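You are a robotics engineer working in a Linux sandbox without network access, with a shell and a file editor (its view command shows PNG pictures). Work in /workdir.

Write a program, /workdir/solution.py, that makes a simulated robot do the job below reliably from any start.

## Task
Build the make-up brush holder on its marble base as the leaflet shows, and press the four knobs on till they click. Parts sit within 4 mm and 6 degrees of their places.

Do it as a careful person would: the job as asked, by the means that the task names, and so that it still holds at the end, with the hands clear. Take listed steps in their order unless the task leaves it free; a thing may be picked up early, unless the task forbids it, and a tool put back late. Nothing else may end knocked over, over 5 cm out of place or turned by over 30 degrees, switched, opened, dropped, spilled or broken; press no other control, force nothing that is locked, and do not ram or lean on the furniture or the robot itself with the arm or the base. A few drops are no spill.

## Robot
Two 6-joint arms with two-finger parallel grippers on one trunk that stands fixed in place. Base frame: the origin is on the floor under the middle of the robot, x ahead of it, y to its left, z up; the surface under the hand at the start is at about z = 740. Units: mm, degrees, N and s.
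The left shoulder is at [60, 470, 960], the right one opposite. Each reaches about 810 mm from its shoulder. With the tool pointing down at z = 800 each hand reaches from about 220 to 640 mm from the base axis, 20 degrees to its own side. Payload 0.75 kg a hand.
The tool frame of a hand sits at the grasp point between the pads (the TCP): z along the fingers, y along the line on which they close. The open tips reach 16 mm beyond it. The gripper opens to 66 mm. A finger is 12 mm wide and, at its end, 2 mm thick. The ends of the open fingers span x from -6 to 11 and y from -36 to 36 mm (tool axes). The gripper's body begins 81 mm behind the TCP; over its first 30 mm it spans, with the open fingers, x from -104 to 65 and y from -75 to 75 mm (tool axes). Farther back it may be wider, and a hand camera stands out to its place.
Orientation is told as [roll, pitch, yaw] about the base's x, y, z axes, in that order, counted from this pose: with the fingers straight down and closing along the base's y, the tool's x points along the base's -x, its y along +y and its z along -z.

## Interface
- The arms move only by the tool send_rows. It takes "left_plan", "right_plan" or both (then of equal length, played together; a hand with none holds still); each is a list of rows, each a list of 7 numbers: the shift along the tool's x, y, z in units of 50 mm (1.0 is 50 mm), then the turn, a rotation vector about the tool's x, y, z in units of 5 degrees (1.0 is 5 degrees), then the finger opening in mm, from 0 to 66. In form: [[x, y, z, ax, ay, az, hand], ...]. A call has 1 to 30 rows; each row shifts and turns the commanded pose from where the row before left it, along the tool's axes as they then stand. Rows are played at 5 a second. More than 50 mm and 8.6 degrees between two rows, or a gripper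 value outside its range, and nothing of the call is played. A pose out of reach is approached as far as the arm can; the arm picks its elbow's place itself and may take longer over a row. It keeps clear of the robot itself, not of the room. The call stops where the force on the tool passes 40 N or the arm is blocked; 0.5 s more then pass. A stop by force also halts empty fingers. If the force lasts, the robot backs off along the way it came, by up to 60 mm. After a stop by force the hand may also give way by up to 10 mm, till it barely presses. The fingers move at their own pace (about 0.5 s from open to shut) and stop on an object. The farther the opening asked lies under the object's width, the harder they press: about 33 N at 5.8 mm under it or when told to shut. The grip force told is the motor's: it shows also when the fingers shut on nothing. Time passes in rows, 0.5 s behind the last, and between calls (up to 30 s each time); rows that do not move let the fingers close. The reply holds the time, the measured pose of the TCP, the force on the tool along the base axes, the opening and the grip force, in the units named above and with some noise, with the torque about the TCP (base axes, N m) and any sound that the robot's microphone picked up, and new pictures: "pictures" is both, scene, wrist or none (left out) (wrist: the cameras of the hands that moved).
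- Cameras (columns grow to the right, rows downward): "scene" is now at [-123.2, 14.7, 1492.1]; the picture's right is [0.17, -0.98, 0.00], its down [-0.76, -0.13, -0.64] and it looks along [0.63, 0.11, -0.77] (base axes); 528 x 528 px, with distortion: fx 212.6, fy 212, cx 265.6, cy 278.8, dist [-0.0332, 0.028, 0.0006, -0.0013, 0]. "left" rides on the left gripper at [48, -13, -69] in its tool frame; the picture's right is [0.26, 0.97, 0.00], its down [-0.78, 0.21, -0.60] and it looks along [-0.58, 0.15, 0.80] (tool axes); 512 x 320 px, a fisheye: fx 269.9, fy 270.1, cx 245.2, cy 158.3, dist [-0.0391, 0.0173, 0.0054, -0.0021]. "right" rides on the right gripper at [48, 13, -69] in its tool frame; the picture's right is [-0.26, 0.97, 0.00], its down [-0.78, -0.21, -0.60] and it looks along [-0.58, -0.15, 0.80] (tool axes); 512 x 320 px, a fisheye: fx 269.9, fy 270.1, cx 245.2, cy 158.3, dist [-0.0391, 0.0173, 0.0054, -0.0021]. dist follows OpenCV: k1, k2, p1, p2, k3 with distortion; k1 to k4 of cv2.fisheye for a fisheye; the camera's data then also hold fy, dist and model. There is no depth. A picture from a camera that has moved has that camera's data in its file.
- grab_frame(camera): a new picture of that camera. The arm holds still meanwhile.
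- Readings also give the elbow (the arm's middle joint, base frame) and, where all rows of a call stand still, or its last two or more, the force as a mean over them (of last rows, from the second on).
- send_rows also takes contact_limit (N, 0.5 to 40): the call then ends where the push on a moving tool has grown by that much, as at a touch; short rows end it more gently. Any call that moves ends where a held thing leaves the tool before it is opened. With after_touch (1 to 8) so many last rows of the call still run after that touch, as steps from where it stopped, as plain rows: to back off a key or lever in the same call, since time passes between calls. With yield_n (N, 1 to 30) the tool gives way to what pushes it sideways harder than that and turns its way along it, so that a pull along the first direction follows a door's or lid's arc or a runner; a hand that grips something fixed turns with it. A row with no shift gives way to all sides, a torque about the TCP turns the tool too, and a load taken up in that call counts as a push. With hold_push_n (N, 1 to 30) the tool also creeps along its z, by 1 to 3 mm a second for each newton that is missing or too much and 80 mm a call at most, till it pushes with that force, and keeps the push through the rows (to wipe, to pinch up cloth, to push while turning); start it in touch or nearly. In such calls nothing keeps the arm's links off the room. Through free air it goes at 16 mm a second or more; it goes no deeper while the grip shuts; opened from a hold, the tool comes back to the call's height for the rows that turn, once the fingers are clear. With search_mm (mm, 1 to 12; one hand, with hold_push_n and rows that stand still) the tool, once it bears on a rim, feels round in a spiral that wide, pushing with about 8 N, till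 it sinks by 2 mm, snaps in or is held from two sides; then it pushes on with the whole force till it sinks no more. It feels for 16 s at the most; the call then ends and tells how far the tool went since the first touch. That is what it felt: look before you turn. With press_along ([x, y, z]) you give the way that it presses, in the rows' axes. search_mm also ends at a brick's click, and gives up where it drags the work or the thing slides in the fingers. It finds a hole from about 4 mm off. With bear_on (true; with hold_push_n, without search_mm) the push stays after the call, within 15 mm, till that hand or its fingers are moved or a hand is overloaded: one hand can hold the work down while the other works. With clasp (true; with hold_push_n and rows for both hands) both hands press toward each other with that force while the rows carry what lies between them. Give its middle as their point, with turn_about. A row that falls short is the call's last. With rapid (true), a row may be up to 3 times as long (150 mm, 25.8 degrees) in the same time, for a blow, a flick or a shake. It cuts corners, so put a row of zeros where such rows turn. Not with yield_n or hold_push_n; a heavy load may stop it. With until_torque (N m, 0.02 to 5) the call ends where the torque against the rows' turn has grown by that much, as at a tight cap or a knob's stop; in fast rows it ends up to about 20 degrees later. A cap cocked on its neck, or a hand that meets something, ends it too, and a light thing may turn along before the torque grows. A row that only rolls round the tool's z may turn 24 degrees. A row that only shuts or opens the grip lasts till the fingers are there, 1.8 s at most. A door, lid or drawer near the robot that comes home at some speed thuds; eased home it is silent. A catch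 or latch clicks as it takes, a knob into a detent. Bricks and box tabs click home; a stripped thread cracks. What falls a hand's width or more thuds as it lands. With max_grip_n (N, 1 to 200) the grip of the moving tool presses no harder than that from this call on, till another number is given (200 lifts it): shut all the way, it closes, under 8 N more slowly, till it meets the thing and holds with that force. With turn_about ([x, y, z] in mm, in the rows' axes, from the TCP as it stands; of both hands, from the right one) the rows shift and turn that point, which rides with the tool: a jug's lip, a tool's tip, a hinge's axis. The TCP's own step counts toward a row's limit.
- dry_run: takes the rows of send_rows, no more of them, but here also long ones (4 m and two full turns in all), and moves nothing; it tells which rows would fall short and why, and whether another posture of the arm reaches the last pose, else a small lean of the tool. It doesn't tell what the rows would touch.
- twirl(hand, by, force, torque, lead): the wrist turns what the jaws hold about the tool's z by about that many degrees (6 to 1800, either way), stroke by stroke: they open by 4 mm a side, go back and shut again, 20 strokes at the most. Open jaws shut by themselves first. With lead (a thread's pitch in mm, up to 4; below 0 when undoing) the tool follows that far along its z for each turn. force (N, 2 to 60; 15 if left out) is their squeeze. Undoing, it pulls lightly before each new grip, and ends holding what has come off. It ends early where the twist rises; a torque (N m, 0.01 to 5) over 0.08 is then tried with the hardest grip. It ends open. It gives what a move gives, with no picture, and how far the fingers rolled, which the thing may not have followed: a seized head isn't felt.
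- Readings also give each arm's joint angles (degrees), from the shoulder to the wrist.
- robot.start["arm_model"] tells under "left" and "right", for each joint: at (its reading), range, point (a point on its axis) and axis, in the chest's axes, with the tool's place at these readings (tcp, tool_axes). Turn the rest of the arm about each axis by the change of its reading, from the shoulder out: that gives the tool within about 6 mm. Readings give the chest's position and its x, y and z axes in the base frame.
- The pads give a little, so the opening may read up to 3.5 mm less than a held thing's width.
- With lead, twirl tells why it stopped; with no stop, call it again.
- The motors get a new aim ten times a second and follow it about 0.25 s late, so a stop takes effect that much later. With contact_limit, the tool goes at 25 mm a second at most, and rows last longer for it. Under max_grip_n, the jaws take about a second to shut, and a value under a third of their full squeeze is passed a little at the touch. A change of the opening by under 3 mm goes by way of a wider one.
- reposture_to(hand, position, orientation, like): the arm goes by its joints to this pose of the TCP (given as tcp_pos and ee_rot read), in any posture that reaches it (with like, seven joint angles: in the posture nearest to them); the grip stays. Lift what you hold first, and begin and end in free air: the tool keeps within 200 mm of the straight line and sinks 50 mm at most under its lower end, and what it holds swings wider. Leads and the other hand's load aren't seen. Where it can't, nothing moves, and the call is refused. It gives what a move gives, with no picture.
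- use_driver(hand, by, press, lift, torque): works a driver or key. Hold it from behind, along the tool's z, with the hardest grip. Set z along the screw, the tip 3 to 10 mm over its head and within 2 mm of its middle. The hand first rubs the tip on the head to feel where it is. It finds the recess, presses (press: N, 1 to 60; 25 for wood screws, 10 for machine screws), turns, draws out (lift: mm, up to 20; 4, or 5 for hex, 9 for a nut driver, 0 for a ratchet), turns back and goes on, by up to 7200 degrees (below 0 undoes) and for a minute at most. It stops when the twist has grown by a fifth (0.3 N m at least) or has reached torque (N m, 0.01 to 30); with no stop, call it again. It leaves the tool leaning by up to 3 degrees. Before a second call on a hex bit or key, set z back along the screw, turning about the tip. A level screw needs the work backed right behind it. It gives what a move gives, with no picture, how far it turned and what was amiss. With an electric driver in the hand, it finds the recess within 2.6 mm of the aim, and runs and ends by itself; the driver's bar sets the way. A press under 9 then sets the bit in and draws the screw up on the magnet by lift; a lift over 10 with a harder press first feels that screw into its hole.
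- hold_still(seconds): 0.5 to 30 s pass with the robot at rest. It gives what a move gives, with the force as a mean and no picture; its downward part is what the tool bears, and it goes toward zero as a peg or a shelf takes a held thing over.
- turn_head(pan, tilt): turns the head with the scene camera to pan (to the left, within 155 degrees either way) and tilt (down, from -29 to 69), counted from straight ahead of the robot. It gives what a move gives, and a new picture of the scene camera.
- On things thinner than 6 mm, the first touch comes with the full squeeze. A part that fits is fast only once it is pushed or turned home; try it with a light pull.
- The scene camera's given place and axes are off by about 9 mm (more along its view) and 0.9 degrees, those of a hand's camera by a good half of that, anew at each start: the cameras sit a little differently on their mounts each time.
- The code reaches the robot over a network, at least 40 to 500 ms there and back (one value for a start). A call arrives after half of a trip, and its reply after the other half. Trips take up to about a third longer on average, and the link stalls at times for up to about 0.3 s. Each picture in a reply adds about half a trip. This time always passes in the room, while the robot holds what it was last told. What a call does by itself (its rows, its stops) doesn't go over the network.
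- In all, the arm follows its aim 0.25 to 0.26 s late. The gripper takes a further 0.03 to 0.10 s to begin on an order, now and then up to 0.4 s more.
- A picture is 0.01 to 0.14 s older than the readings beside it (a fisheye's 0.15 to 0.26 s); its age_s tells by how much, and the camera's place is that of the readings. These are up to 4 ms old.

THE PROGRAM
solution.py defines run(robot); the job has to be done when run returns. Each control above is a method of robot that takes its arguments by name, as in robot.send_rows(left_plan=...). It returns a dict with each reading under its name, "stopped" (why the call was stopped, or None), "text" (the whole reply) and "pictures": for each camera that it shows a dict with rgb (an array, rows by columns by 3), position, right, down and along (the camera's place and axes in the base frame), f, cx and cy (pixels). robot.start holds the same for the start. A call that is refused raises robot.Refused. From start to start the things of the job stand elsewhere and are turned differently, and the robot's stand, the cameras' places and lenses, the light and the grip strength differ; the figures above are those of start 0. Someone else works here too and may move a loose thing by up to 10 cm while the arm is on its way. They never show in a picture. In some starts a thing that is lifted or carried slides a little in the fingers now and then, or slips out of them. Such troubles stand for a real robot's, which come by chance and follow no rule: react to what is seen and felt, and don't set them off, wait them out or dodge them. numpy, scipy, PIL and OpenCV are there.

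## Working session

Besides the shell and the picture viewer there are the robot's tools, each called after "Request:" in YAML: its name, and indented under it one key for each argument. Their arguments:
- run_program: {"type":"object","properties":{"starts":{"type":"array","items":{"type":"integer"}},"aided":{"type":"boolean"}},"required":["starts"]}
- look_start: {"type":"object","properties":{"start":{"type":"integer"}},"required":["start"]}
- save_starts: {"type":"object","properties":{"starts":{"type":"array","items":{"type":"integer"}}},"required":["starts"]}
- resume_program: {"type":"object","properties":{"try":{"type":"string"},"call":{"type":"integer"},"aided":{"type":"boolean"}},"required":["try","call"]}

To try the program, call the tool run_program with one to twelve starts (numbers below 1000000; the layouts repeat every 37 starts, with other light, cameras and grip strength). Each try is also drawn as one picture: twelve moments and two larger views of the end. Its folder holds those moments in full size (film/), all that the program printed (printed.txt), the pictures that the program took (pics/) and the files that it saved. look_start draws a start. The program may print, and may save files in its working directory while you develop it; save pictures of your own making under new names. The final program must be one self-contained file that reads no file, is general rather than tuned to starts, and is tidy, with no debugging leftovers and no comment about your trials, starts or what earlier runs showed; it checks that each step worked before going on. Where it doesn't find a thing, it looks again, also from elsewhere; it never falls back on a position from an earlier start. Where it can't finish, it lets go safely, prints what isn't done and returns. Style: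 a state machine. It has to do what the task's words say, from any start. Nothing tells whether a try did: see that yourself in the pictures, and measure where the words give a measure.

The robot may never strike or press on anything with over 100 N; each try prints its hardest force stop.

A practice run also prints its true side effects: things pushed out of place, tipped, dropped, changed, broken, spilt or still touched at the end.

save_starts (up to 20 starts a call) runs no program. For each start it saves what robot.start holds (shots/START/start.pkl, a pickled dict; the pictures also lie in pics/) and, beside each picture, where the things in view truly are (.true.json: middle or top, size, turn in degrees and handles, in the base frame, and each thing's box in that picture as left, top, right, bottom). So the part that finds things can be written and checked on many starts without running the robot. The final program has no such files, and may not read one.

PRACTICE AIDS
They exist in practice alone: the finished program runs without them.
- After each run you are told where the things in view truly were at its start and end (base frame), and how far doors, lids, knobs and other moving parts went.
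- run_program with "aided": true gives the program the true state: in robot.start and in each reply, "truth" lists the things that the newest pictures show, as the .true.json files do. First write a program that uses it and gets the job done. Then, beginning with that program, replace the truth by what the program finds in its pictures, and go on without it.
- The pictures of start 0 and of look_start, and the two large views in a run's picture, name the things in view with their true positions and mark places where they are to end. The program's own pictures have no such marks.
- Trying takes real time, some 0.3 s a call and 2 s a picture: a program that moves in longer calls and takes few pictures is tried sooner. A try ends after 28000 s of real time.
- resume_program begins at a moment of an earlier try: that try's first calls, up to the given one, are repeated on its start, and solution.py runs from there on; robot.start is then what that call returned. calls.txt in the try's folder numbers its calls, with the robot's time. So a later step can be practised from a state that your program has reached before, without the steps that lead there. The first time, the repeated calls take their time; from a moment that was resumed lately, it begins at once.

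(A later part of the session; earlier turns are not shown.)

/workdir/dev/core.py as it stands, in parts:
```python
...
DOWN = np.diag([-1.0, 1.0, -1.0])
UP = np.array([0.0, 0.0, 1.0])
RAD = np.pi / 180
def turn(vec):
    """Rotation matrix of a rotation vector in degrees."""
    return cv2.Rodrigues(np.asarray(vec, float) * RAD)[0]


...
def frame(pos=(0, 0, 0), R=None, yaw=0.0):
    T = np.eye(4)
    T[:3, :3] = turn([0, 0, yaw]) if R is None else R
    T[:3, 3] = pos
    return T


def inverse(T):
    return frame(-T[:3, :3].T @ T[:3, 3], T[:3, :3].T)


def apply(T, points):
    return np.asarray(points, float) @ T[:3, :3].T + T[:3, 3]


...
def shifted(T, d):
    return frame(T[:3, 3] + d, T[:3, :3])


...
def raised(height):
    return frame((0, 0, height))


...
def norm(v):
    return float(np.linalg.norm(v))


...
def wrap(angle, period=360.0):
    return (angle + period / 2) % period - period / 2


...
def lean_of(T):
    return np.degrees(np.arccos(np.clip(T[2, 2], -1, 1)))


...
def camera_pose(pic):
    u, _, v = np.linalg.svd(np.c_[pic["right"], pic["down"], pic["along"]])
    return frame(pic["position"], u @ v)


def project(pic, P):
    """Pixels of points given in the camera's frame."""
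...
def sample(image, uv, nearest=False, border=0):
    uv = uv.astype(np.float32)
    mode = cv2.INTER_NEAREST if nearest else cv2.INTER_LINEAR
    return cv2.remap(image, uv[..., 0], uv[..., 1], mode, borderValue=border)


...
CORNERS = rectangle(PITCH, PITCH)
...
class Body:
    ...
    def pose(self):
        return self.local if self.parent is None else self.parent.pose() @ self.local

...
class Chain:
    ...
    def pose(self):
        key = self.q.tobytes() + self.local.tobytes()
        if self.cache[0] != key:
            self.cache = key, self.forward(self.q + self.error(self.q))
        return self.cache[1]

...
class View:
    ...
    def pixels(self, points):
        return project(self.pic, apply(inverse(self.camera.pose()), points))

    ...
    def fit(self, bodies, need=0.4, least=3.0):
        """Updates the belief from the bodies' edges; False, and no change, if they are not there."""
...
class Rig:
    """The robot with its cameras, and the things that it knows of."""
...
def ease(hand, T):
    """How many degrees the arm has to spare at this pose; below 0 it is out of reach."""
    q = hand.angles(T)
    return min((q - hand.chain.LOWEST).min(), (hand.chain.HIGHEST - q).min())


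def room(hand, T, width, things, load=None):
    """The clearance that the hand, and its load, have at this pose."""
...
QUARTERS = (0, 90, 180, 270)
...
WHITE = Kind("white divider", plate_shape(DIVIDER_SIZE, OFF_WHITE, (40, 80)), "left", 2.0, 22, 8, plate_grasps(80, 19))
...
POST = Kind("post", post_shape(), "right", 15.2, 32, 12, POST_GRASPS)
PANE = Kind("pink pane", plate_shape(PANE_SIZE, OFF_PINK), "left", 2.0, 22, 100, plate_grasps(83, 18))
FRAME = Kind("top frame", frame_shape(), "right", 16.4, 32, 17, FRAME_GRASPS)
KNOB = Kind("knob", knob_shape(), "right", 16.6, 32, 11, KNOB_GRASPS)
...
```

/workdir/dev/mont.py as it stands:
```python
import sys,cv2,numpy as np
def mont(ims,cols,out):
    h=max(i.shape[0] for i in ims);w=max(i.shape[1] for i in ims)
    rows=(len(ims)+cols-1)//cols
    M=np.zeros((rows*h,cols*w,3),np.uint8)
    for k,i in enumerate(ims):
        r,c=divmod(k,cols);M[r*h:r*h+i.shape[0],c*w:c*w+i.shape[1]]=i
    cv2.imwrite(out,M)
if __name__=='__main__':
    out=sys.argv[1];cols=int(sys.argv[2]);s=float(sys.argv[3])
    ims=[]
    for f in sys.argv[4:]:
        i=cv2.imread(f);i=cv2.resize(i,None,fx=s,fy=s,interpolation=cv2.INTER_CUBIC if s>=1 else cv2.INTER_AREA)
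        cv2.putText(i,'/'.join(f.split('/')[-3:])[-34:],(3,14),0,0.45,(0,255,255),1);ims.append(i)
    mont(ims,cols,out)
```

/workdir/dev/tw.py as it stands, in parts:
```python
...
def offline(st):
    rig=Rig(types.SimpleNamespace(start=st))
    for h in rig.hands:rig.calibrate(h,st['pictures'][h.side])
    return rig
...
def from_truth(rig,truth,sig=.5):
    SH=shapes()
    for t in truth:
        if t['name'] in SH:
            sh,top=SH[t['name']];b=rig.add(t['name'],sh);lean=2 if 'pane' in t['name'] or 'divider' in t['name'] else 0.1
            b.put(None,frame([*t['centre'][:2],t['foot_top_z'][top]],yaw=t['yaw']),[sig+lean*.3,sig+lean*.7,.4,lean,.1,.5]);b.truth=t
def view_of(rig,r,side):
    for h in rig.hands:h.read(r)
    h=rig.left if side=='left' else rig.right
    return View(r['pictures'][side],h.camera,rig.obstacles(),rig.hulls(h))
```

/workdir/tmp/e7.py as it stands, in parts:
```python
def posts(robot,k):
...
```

View /workdir/tmp/a.png

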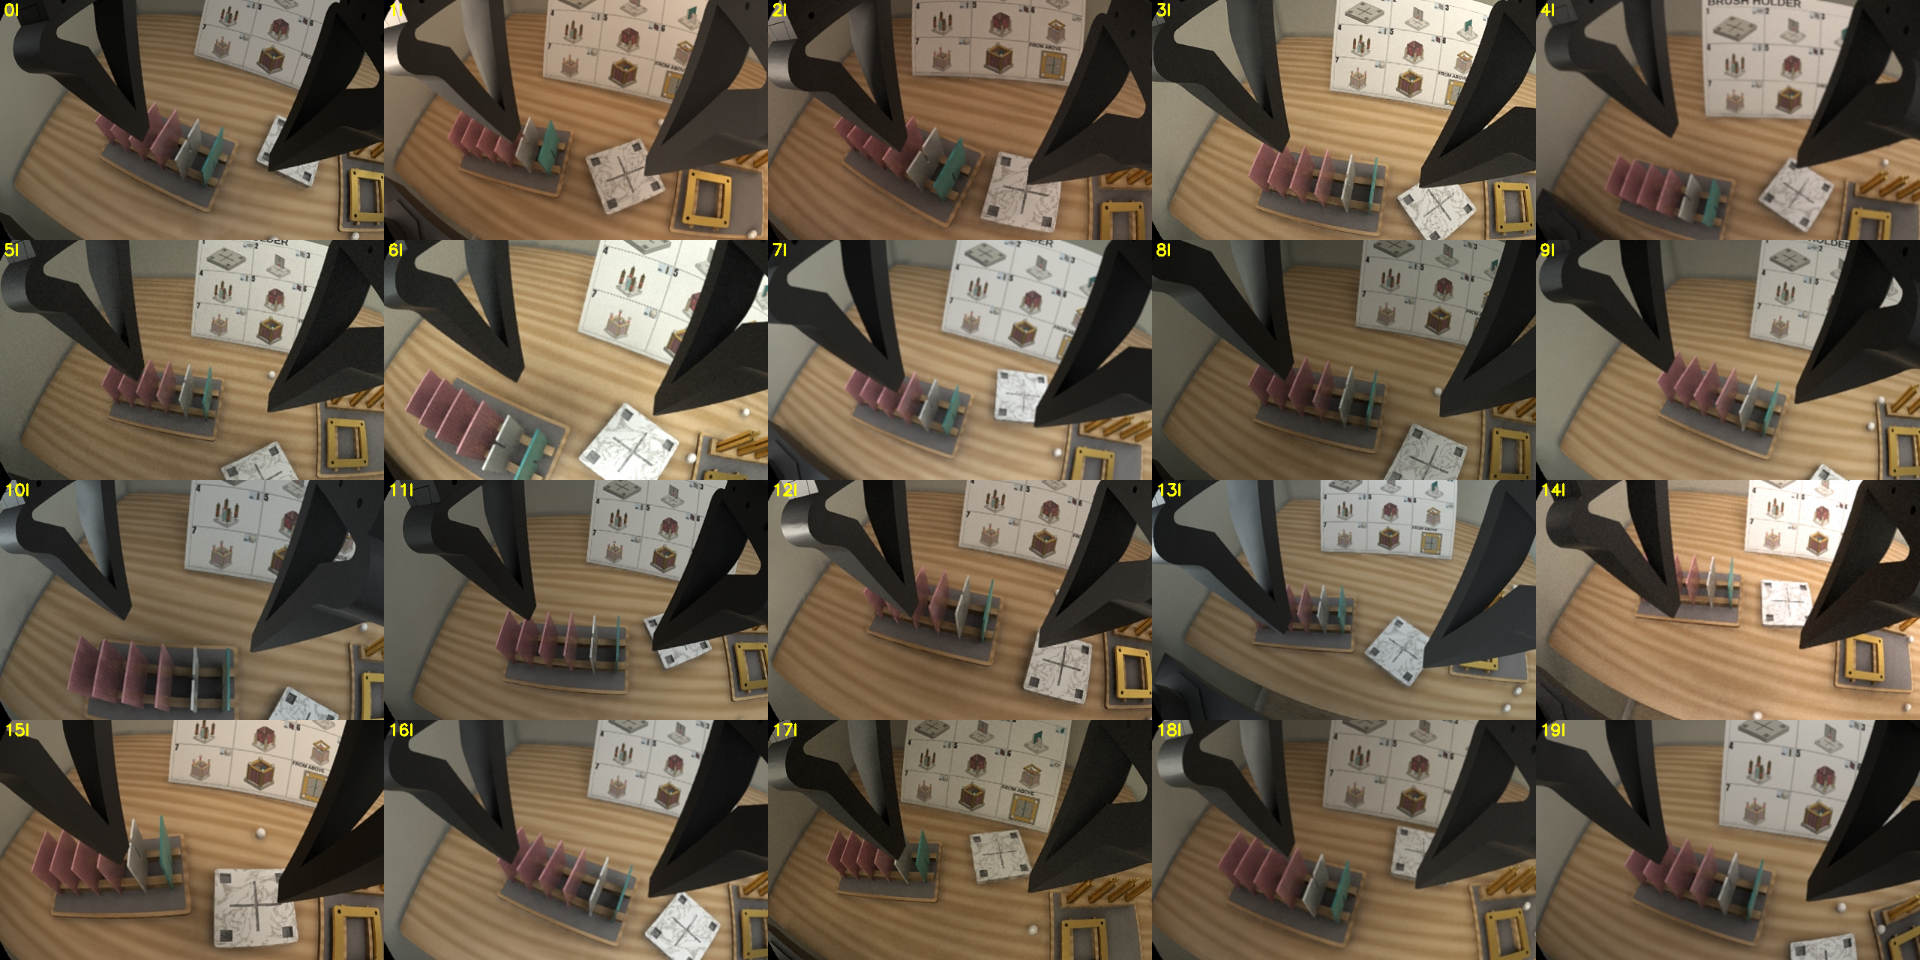

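```bash
cd /workdir; cat > tmp/t14.py <<'E'
import sys;sys.path[:0]=['dev']
from tw import *
import json,glob
def truth(s):
    T=[]
    for f in glob.glob(f'shots/{s}/pics/*.true.json'):
        d=json.load(open(f));d=d if isinstance(d,list) else d.get('things',d)
        for t in d:
            if not any(t['name']==u['name'] and norm(np.array(t['centre'])-u['centre'])<10 for u in T):T.append(t)
    return T
if __name__=='__main__':
  ims=[];out=[]
  for s in range(20):
    st=pickle.load(open(f'shots/{s}/start.pkl','rb'));rig=offline(st);from_truth(rig,truth(s))
    for side in('left','right'):
        v=view_of(rig,st,side)
        X,Y=np.meshgrid(np.arange(300,700,8.),np.arange(-450,450,8.));uv=v.pixels(np.dstack([X,Y,X*0+740]));ok=sample(v.hidden,uv,True,1)==0
        if ok.sum()<200:continue
        L=np.log(cv2.GaussianBlur(v.image,(0,0),.7)+6);wood=np.median(sample(L,uv)[ok],0);D=L-wood
        u=D[...,0]-D[...,1];w=D[...,2]-D[...,1];l=D[...,1]
        row=[s,side[0],np.exp(wood).round()]
        for n,pts in(('marble base',[(x,y,0) for x in(-25,-15,15,25) for y in(-25,-15,15,25)]),('pink pane',[(x,0,z) for x in(-20,0,20) for z in(65,75)]),('teal divider',[(x,0,z) for x in(-20,0,20) for z in(65,75)]),('top frame',[(x,y,6) for x in(-45,45) for y in(-25,0,25)]),('grooved post',[(0,0,z) for z in(40,60,80)]),('pearl knob',[(0,0,9)])):
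            bs=[b for b in rig.things if b.name==n]
            if bs and v.fit(bs):
                uv=v.pixels(np.concatenate([apply(b.pose(),pts) for b in bs]))[None];ok=sample(v.hidden,uv,True,1)==0
                if ok.any():out.append((n,s,side,*np.median(sample(np.dstack([u,w,l]),uv)[ok],0)))
        if s in(0,1,4,8,13,14):
            im=np.clip(128+np.dstack([w*180,l*90,u*250]),0,255).astype(np.uint8);im[v.hidden>0]=0;ims.append(im[::-1,::-1])
  for n in sorted({o[0] for o in out}):
    a=np.array([o[3:] for o in out if o[0]==n]);print(n,len(a),'u',np.percentile(a[:,0],[0,10,50,90,100]),'w',np.percentile(a[:,1],[0,10,50,90,100]),'l',np.percentile(a[:,2],[0,10,50,90,100]))
  ims+=[ims[0]*0]*12
  cv2.imwrite('tmp/a.png',np.vstack([np.hstack(ims[i:i+4]) for i in range(0,12,4)]))
E
python tmp/t14.py
```

```text
grooved post 26 u [0.11 0.12 0.17 0.19 0.19] w [-0.81 -0.73 -0.6  -0.51 -0.47] l [-0.95 -0.77 -0.58 -0.22 -0.18]
marble base 30 u [-0.2  -0.19 -0.18 -0.17 -0.15] w [0.22 0.24 0.26 0.28 0.28] l [0.28 0.37 0.45 0.55 0.58]
pearl knob 21 u [-0.18 -0.18 -0.16 -0.15 -0.14] w [0.21 0.23 0.24 0.26 0.26] l [0.39 0.42 0.56 0.7  0.79]
pink pane 23 u [0.12 0.15 0.21 0.23 0.28] w [0.2  0.23 0.28 0.3  0.3 ] l [-0.7  -0.58 -0.47 -0.39 -0.18]
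teal divider 30 u [-0.72 -0.7  -0.6  -0.51 -0.4 ] w [0.16 0.18 0.2  0.24 0.27] l [-0.34 -0.27 -0.11  0.03  0.14]
top frame 34 u [-0.03 -0.02  0.    0.01  0.02] w [-0.39 -0.38 -0.35 -0.31 -0.29] l [-0.13 -0.07  0.11  0.34  0.47]
```

View /workdir/tmp/a.png

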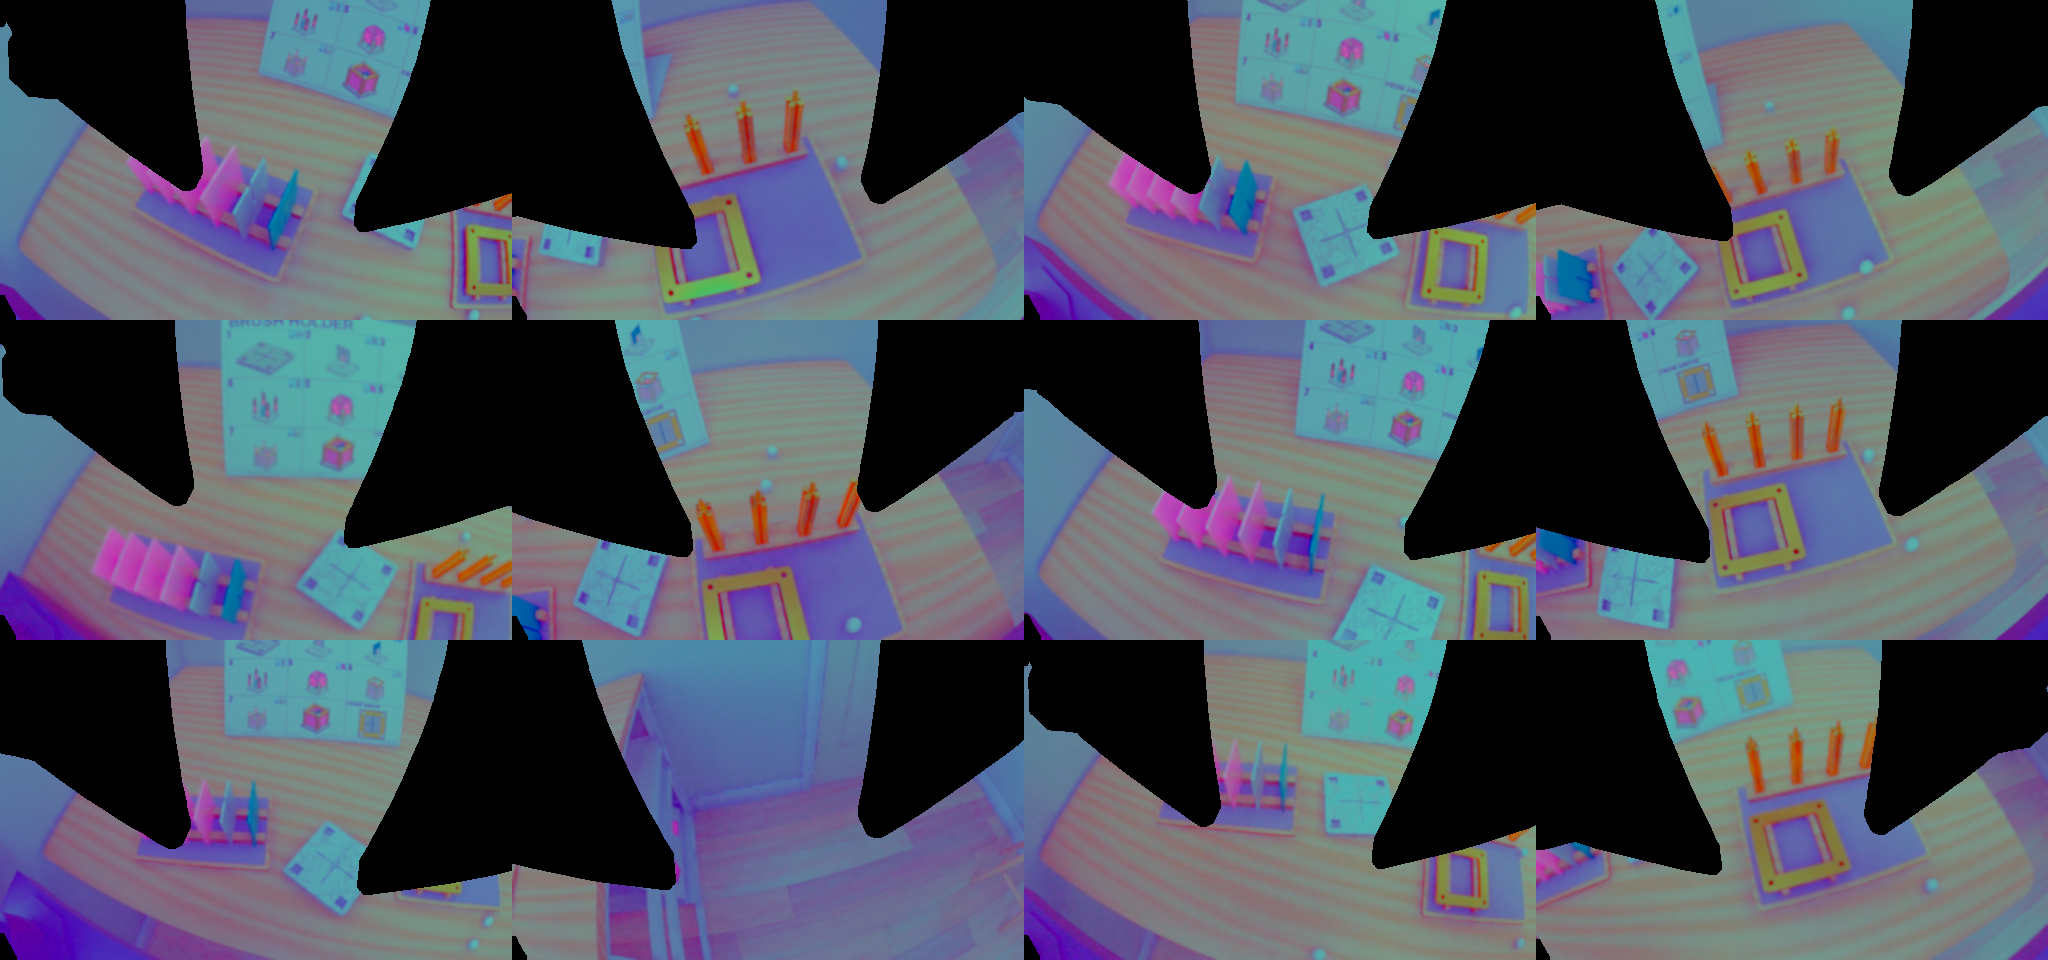

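```bash
cd /workdir; cat > tmp/t15.py <<'E'
import sys;sys.path[:0]=['dev','tmp']
from t14 import *
from scipy.optimize import least_squares
for s in range(20):
    st=pickle.load(open(f'shots/{s}/start.pkl','rb'));pic=st['pictures']['scene'];C=camera_pose(pic)
    X,Y=np.meshgrid(np.arange(300,700,8.),np.arange(-450,450,8.));uv=project(pic,apply(inverse(C),np.dstack([X,Y,X*0+740])))
    L=np.log(cv2.GaussianBlur(pic['rgb'].astype(np.float32),(0,0),.5)+6);D=L-np.median(sample(L,uv).reshape(-1,3),0)
    m=((D[...,2]-D[...,1]>.13)&(D[...,1]>0.05)).astype(np.uint8);m[:100]=0
    n,lab,stt,cen=cv2.connectedComponentsWithStats(m);k=1+np.argmax(stt[1:,4]*(abs(cen[1:,0]-264)<90)*(abs(cen[1:,1]-200)<70))
    hull=cv2.convexHull(np.argwhere(lab==k)[:,::-1].astype(np.float32))
    for e in np.arange(1,12,.5):
        q=cv2.approxPolyDP(hull,e,True)[:,0]
        if len(q)<=4:break
    if len(q)!=4 or e>3:print(s,'--');continue
    q=q[np.argsort(q[:,1])];q=np.r_[q[:2][np.argsort(q[:2,0])],q[2:][np.argsort(q[2:,0])]]
    def f(p):
        x,y,a,w,h,t=p;T=frame((x,y,740),yaw=a)@frame(R=turn((0,t,0)));return (project(pic,apply(inverse(C),apply(T,[(0,w/2,h),(0,-w/2,h),(0,w/2,0),(0,-w/2,0)])))-q).ravel()
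    r=least_squares(f,[650,50,0,400,280,15]);print(s,r.x.round(),abs(r.fun).max().round(1))
ims=[]
for s in(5,9,13,17,19,12):
    st=pickle.load(open(f'shots/{s}/start.pkl','rb'));rig=offline(st);from_truth(rig,truth(s));v=view_of(rig,st,'left');bs=[b for b in rig.things if 'pane' in b.name or 'div' in b.name];print(v.fit(bs))
    t=[b for b in bs if 'teal' in b.name][0].truth;B=frame([*t['centre'][:2],750],yaw=wrap(t['yaw'],180))
    X,Y=np.meshgrid(np.arange(120,-120,-.5),np.arange(260,-60,-.5),indexing='ij');im=sample(v.pic['rgb'],v.pixels(apply(B,np.dstack([X,Y,0*X]))))[...,::-1].copy();im[(X%20==0)&(Y%4==0)|(Y%20==0)&(X%4==0)]=(0,255,255);im[(X==0)|(Y==0)]=(0,0,255);ims.append(im)
cv2.imwrite('tmp/a.png',np.vstack([np.hstack(ims[:3]),np.hstack(ims[3:])]))
E
python tmp/t15.py
```

```text
0 --
1 --
2 --
3 --
4 --
5 --
6 [609.  34.  -2. 421. 311.  25.] 1.0
7 --
8 --
9 [774. 143.  -4. 432. 306.  30.] 0.2
10 [336. 111. -23. 119. 114.  88.] 0.1
11 [703. 110. -11. 410. 301.  23.] 0.6
12 --
13 --
14 [484.  84.  11. 118. 112.  89.] 0.2
15 [829. 292.  30.  20. 108. 325.] 1.3
16 --
17 [658.  88.  -3. 193. 372.  -8.] 2.2
18 --
19 --
True
True
True
True
True
True
```

View /workdir/tmp/a.png

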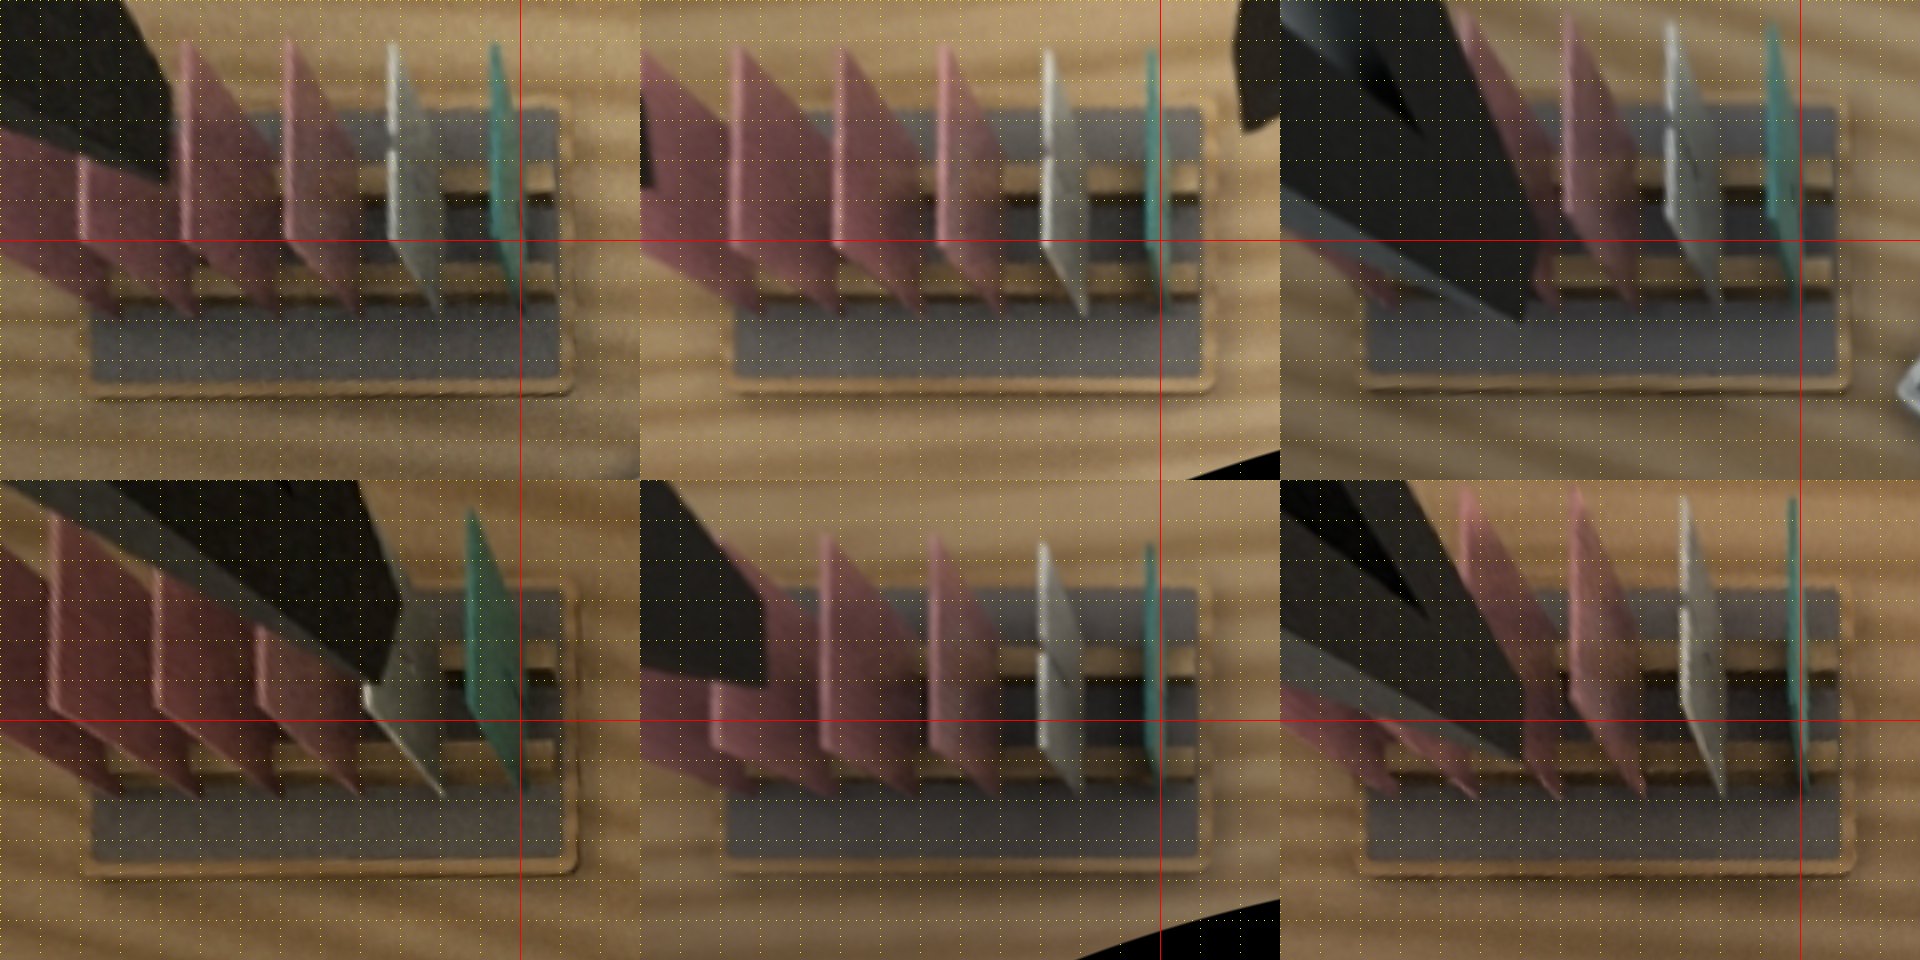

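```bash
cd /workdir; cat > tmp/t16.py <<'E'
import sys;sys.path[:0]=['dev','tmp']
from tw import *
st=pickle.load(open('shots/0/start.pkl','rb'));rig=Rig(types.SimpleNamespace(start=st));L,R=rig.hands
def B(shape,T):
    return types.SimpleNamespace(shape=shape,pose=lambda T=T:T)
def best(hand,kind,seats,things):
    b=(-99,0,0)
    for c,g in kind.grasps:
        for S in seats:
            X=S@g;e=min(ease(hand,X),ease(hand,shifted(X,(kind.entry+12)*UP))+3,15)
            if e>b[0] and room(hand,X,kind.width+10,things)>2:b=(e,round(lean_of(X@frame(R=DOWN))))
            if b[0]>=15:return b
    return b
for yaw in(0,22,45,67):
  for r in(470,490,510,530):
    T=frame((*(L.chain.shoulder[:2]+r*np.array([np.cos(-50*RAD),np.sin(-50*RAD)])),757),yaw=yaw-50)
    e=min(best(L,PANE,[T@frame(yaw=a)@frame((44,0,0),yaw=b) for b in(90,270)],[])[0] for a in QUARTERS)
    print('L yaw',yaw,r,round(e),end=' | ')
  print()
for yaw in(0,22,45):
  for r in(600,630,660,690):
    T=frame((*(R.chain.shoulder[:2]+r*np.array([np.cos(60*RAD),np.sin(60*RAD)])),757),yaw=yaw+60)
    div=[B(WHITE.shape,T@frame((0,0,-4),yaw=a)) for a in(0,90)];cs=sorted(CORNERS,key=lambda c:-norm(apply(T,[*c,0])-R.chain.shoulder));posts=[B(POST.shape,T@frame((*c,-11))) for c in cs]
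    p=[best(R,POST,[T@frame((*c,-11))],div+posts[:k]) for k,c in enumerate(cs[:2])]
    fr=best(R,FRAME,[T@raised(84)],div+posts);allt=div+posts+[B(FRAME.shape,T@raised(84))]
    kn=best(R,KNOB,[T@frame((*cs[0],91))],allt[:2]+posts[1:]+allt[-1:])
    print('R yaw',yaw,r,'far',round(norm((apply(T,[*cs[0],0])-R.chain.shoulder)[:2])),np.round(p).tolist(),np.round(fr),np.round(kn))
E
python tmp/t16.py
```

```text
L yaw 0 470 15 | L yaw 0 490 15 | L yaw 0 510 11 | L yaw 0 530 -9 | 
L yaw 22 470 15 | L yaw 22 490 15 | L yaw 22 510 15 | L yaw 22 530 15 | 
L yaw 45 470 15 | L yaw 45 490 15 | L yaw 45 510 15 | L yaw 45 530 15 | 
L yaw 67 470 15 | L yaw 67 490 15 | L yaw 67 510 15 | L yaw 67 530 15 | 
R yaw 0 600 far 646 [[15, 32], [15, 32]] [15 15] [15 32]
R yaw 0 630 far 675 [[15, 39], [15, 39]] [15 25] [15 39]
R yaw 0 660 far 705 [[9.0, 46.0], [9.0, 46.0]] [15 32] [ 4. 39.]
R yaw 0 690 far 735 [[2.0, 46.0], [2.0, 46.0]] [14. 39.] [-23.  39.]
R yaw 22 600 far 658 [[15, 39], [15, 25]] [15 25] [12. 39.]
R yaw 22 630 far 688 [[12.0, 46.0], [15.0, 39.0]] [15 32] [-15.  39.]
R yaw 22 660 far 718 [[3.0, 46.0], [13.0, 46.0]] [15 46] [-23.  39.]
R yaw 22 690 far 748 [[-23.0, 46.0], [6.0, 46.0]] [15 39] [-23.  39.]
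R yaw 45 600 far 662 [[9.0, 46.0], [15.0, 25.0]] [15 39] [-23.  39.]
R yaw 45 630 far 692 [[-4.0, 46.0], [15.0, 32.0]] [15 15] [-23.  39.]
R yaw 45 660 far 722 [[-23.0, 46.0], [12.0, 46.0]] [15 32] [-23.  39.]
R yaw 45 690 far 752 [[-23.0, 46.0], [3.0, 46.0]] [14. 46.] [-23.  39.]
```

```bash
cd /workdir; sed -i 's/things)>2:/things)>-.5:/; s/^for yaw in(0,22,45,67):/for yaw in():/; s/for yaw in(0,22,45):/for yaw in(0,15,30,45):/;s/for r in(600,630,660,690)/for r in(600,620,640,660,680)/' tmp/t16.py; python tmp/t16.py
```

```text
R yaw 0 600 far 646 [[15, 32], [15, 32]] [15 15] [15 25]
R yaw 0 620 far 665 [[14.0, 32.0], [14.0, 32.0]] [15 25] [15 32]
R yaw 0 640 far 685 [[13.0, 39.0], [13.0, 39.0]] [15 25] [15 39]
R yaw 0 660 far 705 [[9.0, 46.0], [9.0, 46.0]] [15 32] [11. 39.]
R yaw 0 680 far 725 [[6.0, 46.0], [6.0, 46.0]] [15 39] [ 3. 46.]
R yaw 15 600 far 655 [[15, 32], [15, 25]] [15 25] [15 32]
R yaw 15 620 far 675 [[14.0, 39.0], [15.0, 32.0]] [15 25] [15 39]
R yaw 15 640 far 695 [[12.0, 46.0], [15.0, 39.0]] [15 32] [14. 39.]
R yaw 15 660 far 715 [[7.0, 46.0], [10.0, 39.0]] [15 39] [ 7. 39.]
R yaw 15 680 far 735 [[-3.0, 46.0], [8.0, 46.0]] [15 39] [-20.  39.]
R yaw 30 600 far 660 [[15, 46], [15, 25]] [15 25] [15 39]
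R yaw 30 620 far 680 [[11.0, 46.0], [15.0, 32.0]] [15 32] [15 39]
R yaw 30 640 far 700 [[5.0, 46.0], [15.0, 39.0]] [15 46] [12. 39.]
R yaw 30 660 far 720 [[-7.0, 46.0], [14.0, 46.0]] [15 25] [ 1. 39.]
R yaw 30 680 far 740 [[-23.0, 46.0], [9.0, 46.0]] [15 39] [-23.  39.]
R yaw 45 600 far 662 [[9.0, 46.0], [15.0, 25.0]] [15 39] [15 39]
R yaw 45 620 far 682 [[3.0, 46.0], [15.0, 46.0]] [15 15] [15 39]
R yaw 45 640 far 702 [[-23.0, 46.0], [15.0, 46.0]] [15 25] [12. 39.]
R yaw 45 660 far 722 [[-23.0, 46.0], [12.0, 46.0]] [15 32] [ 0. 39.]
R yaw 45 680 far 742 [[-23.0, 46.0], [6.0, 46.0]] [15 46] [-23.  39.]
```

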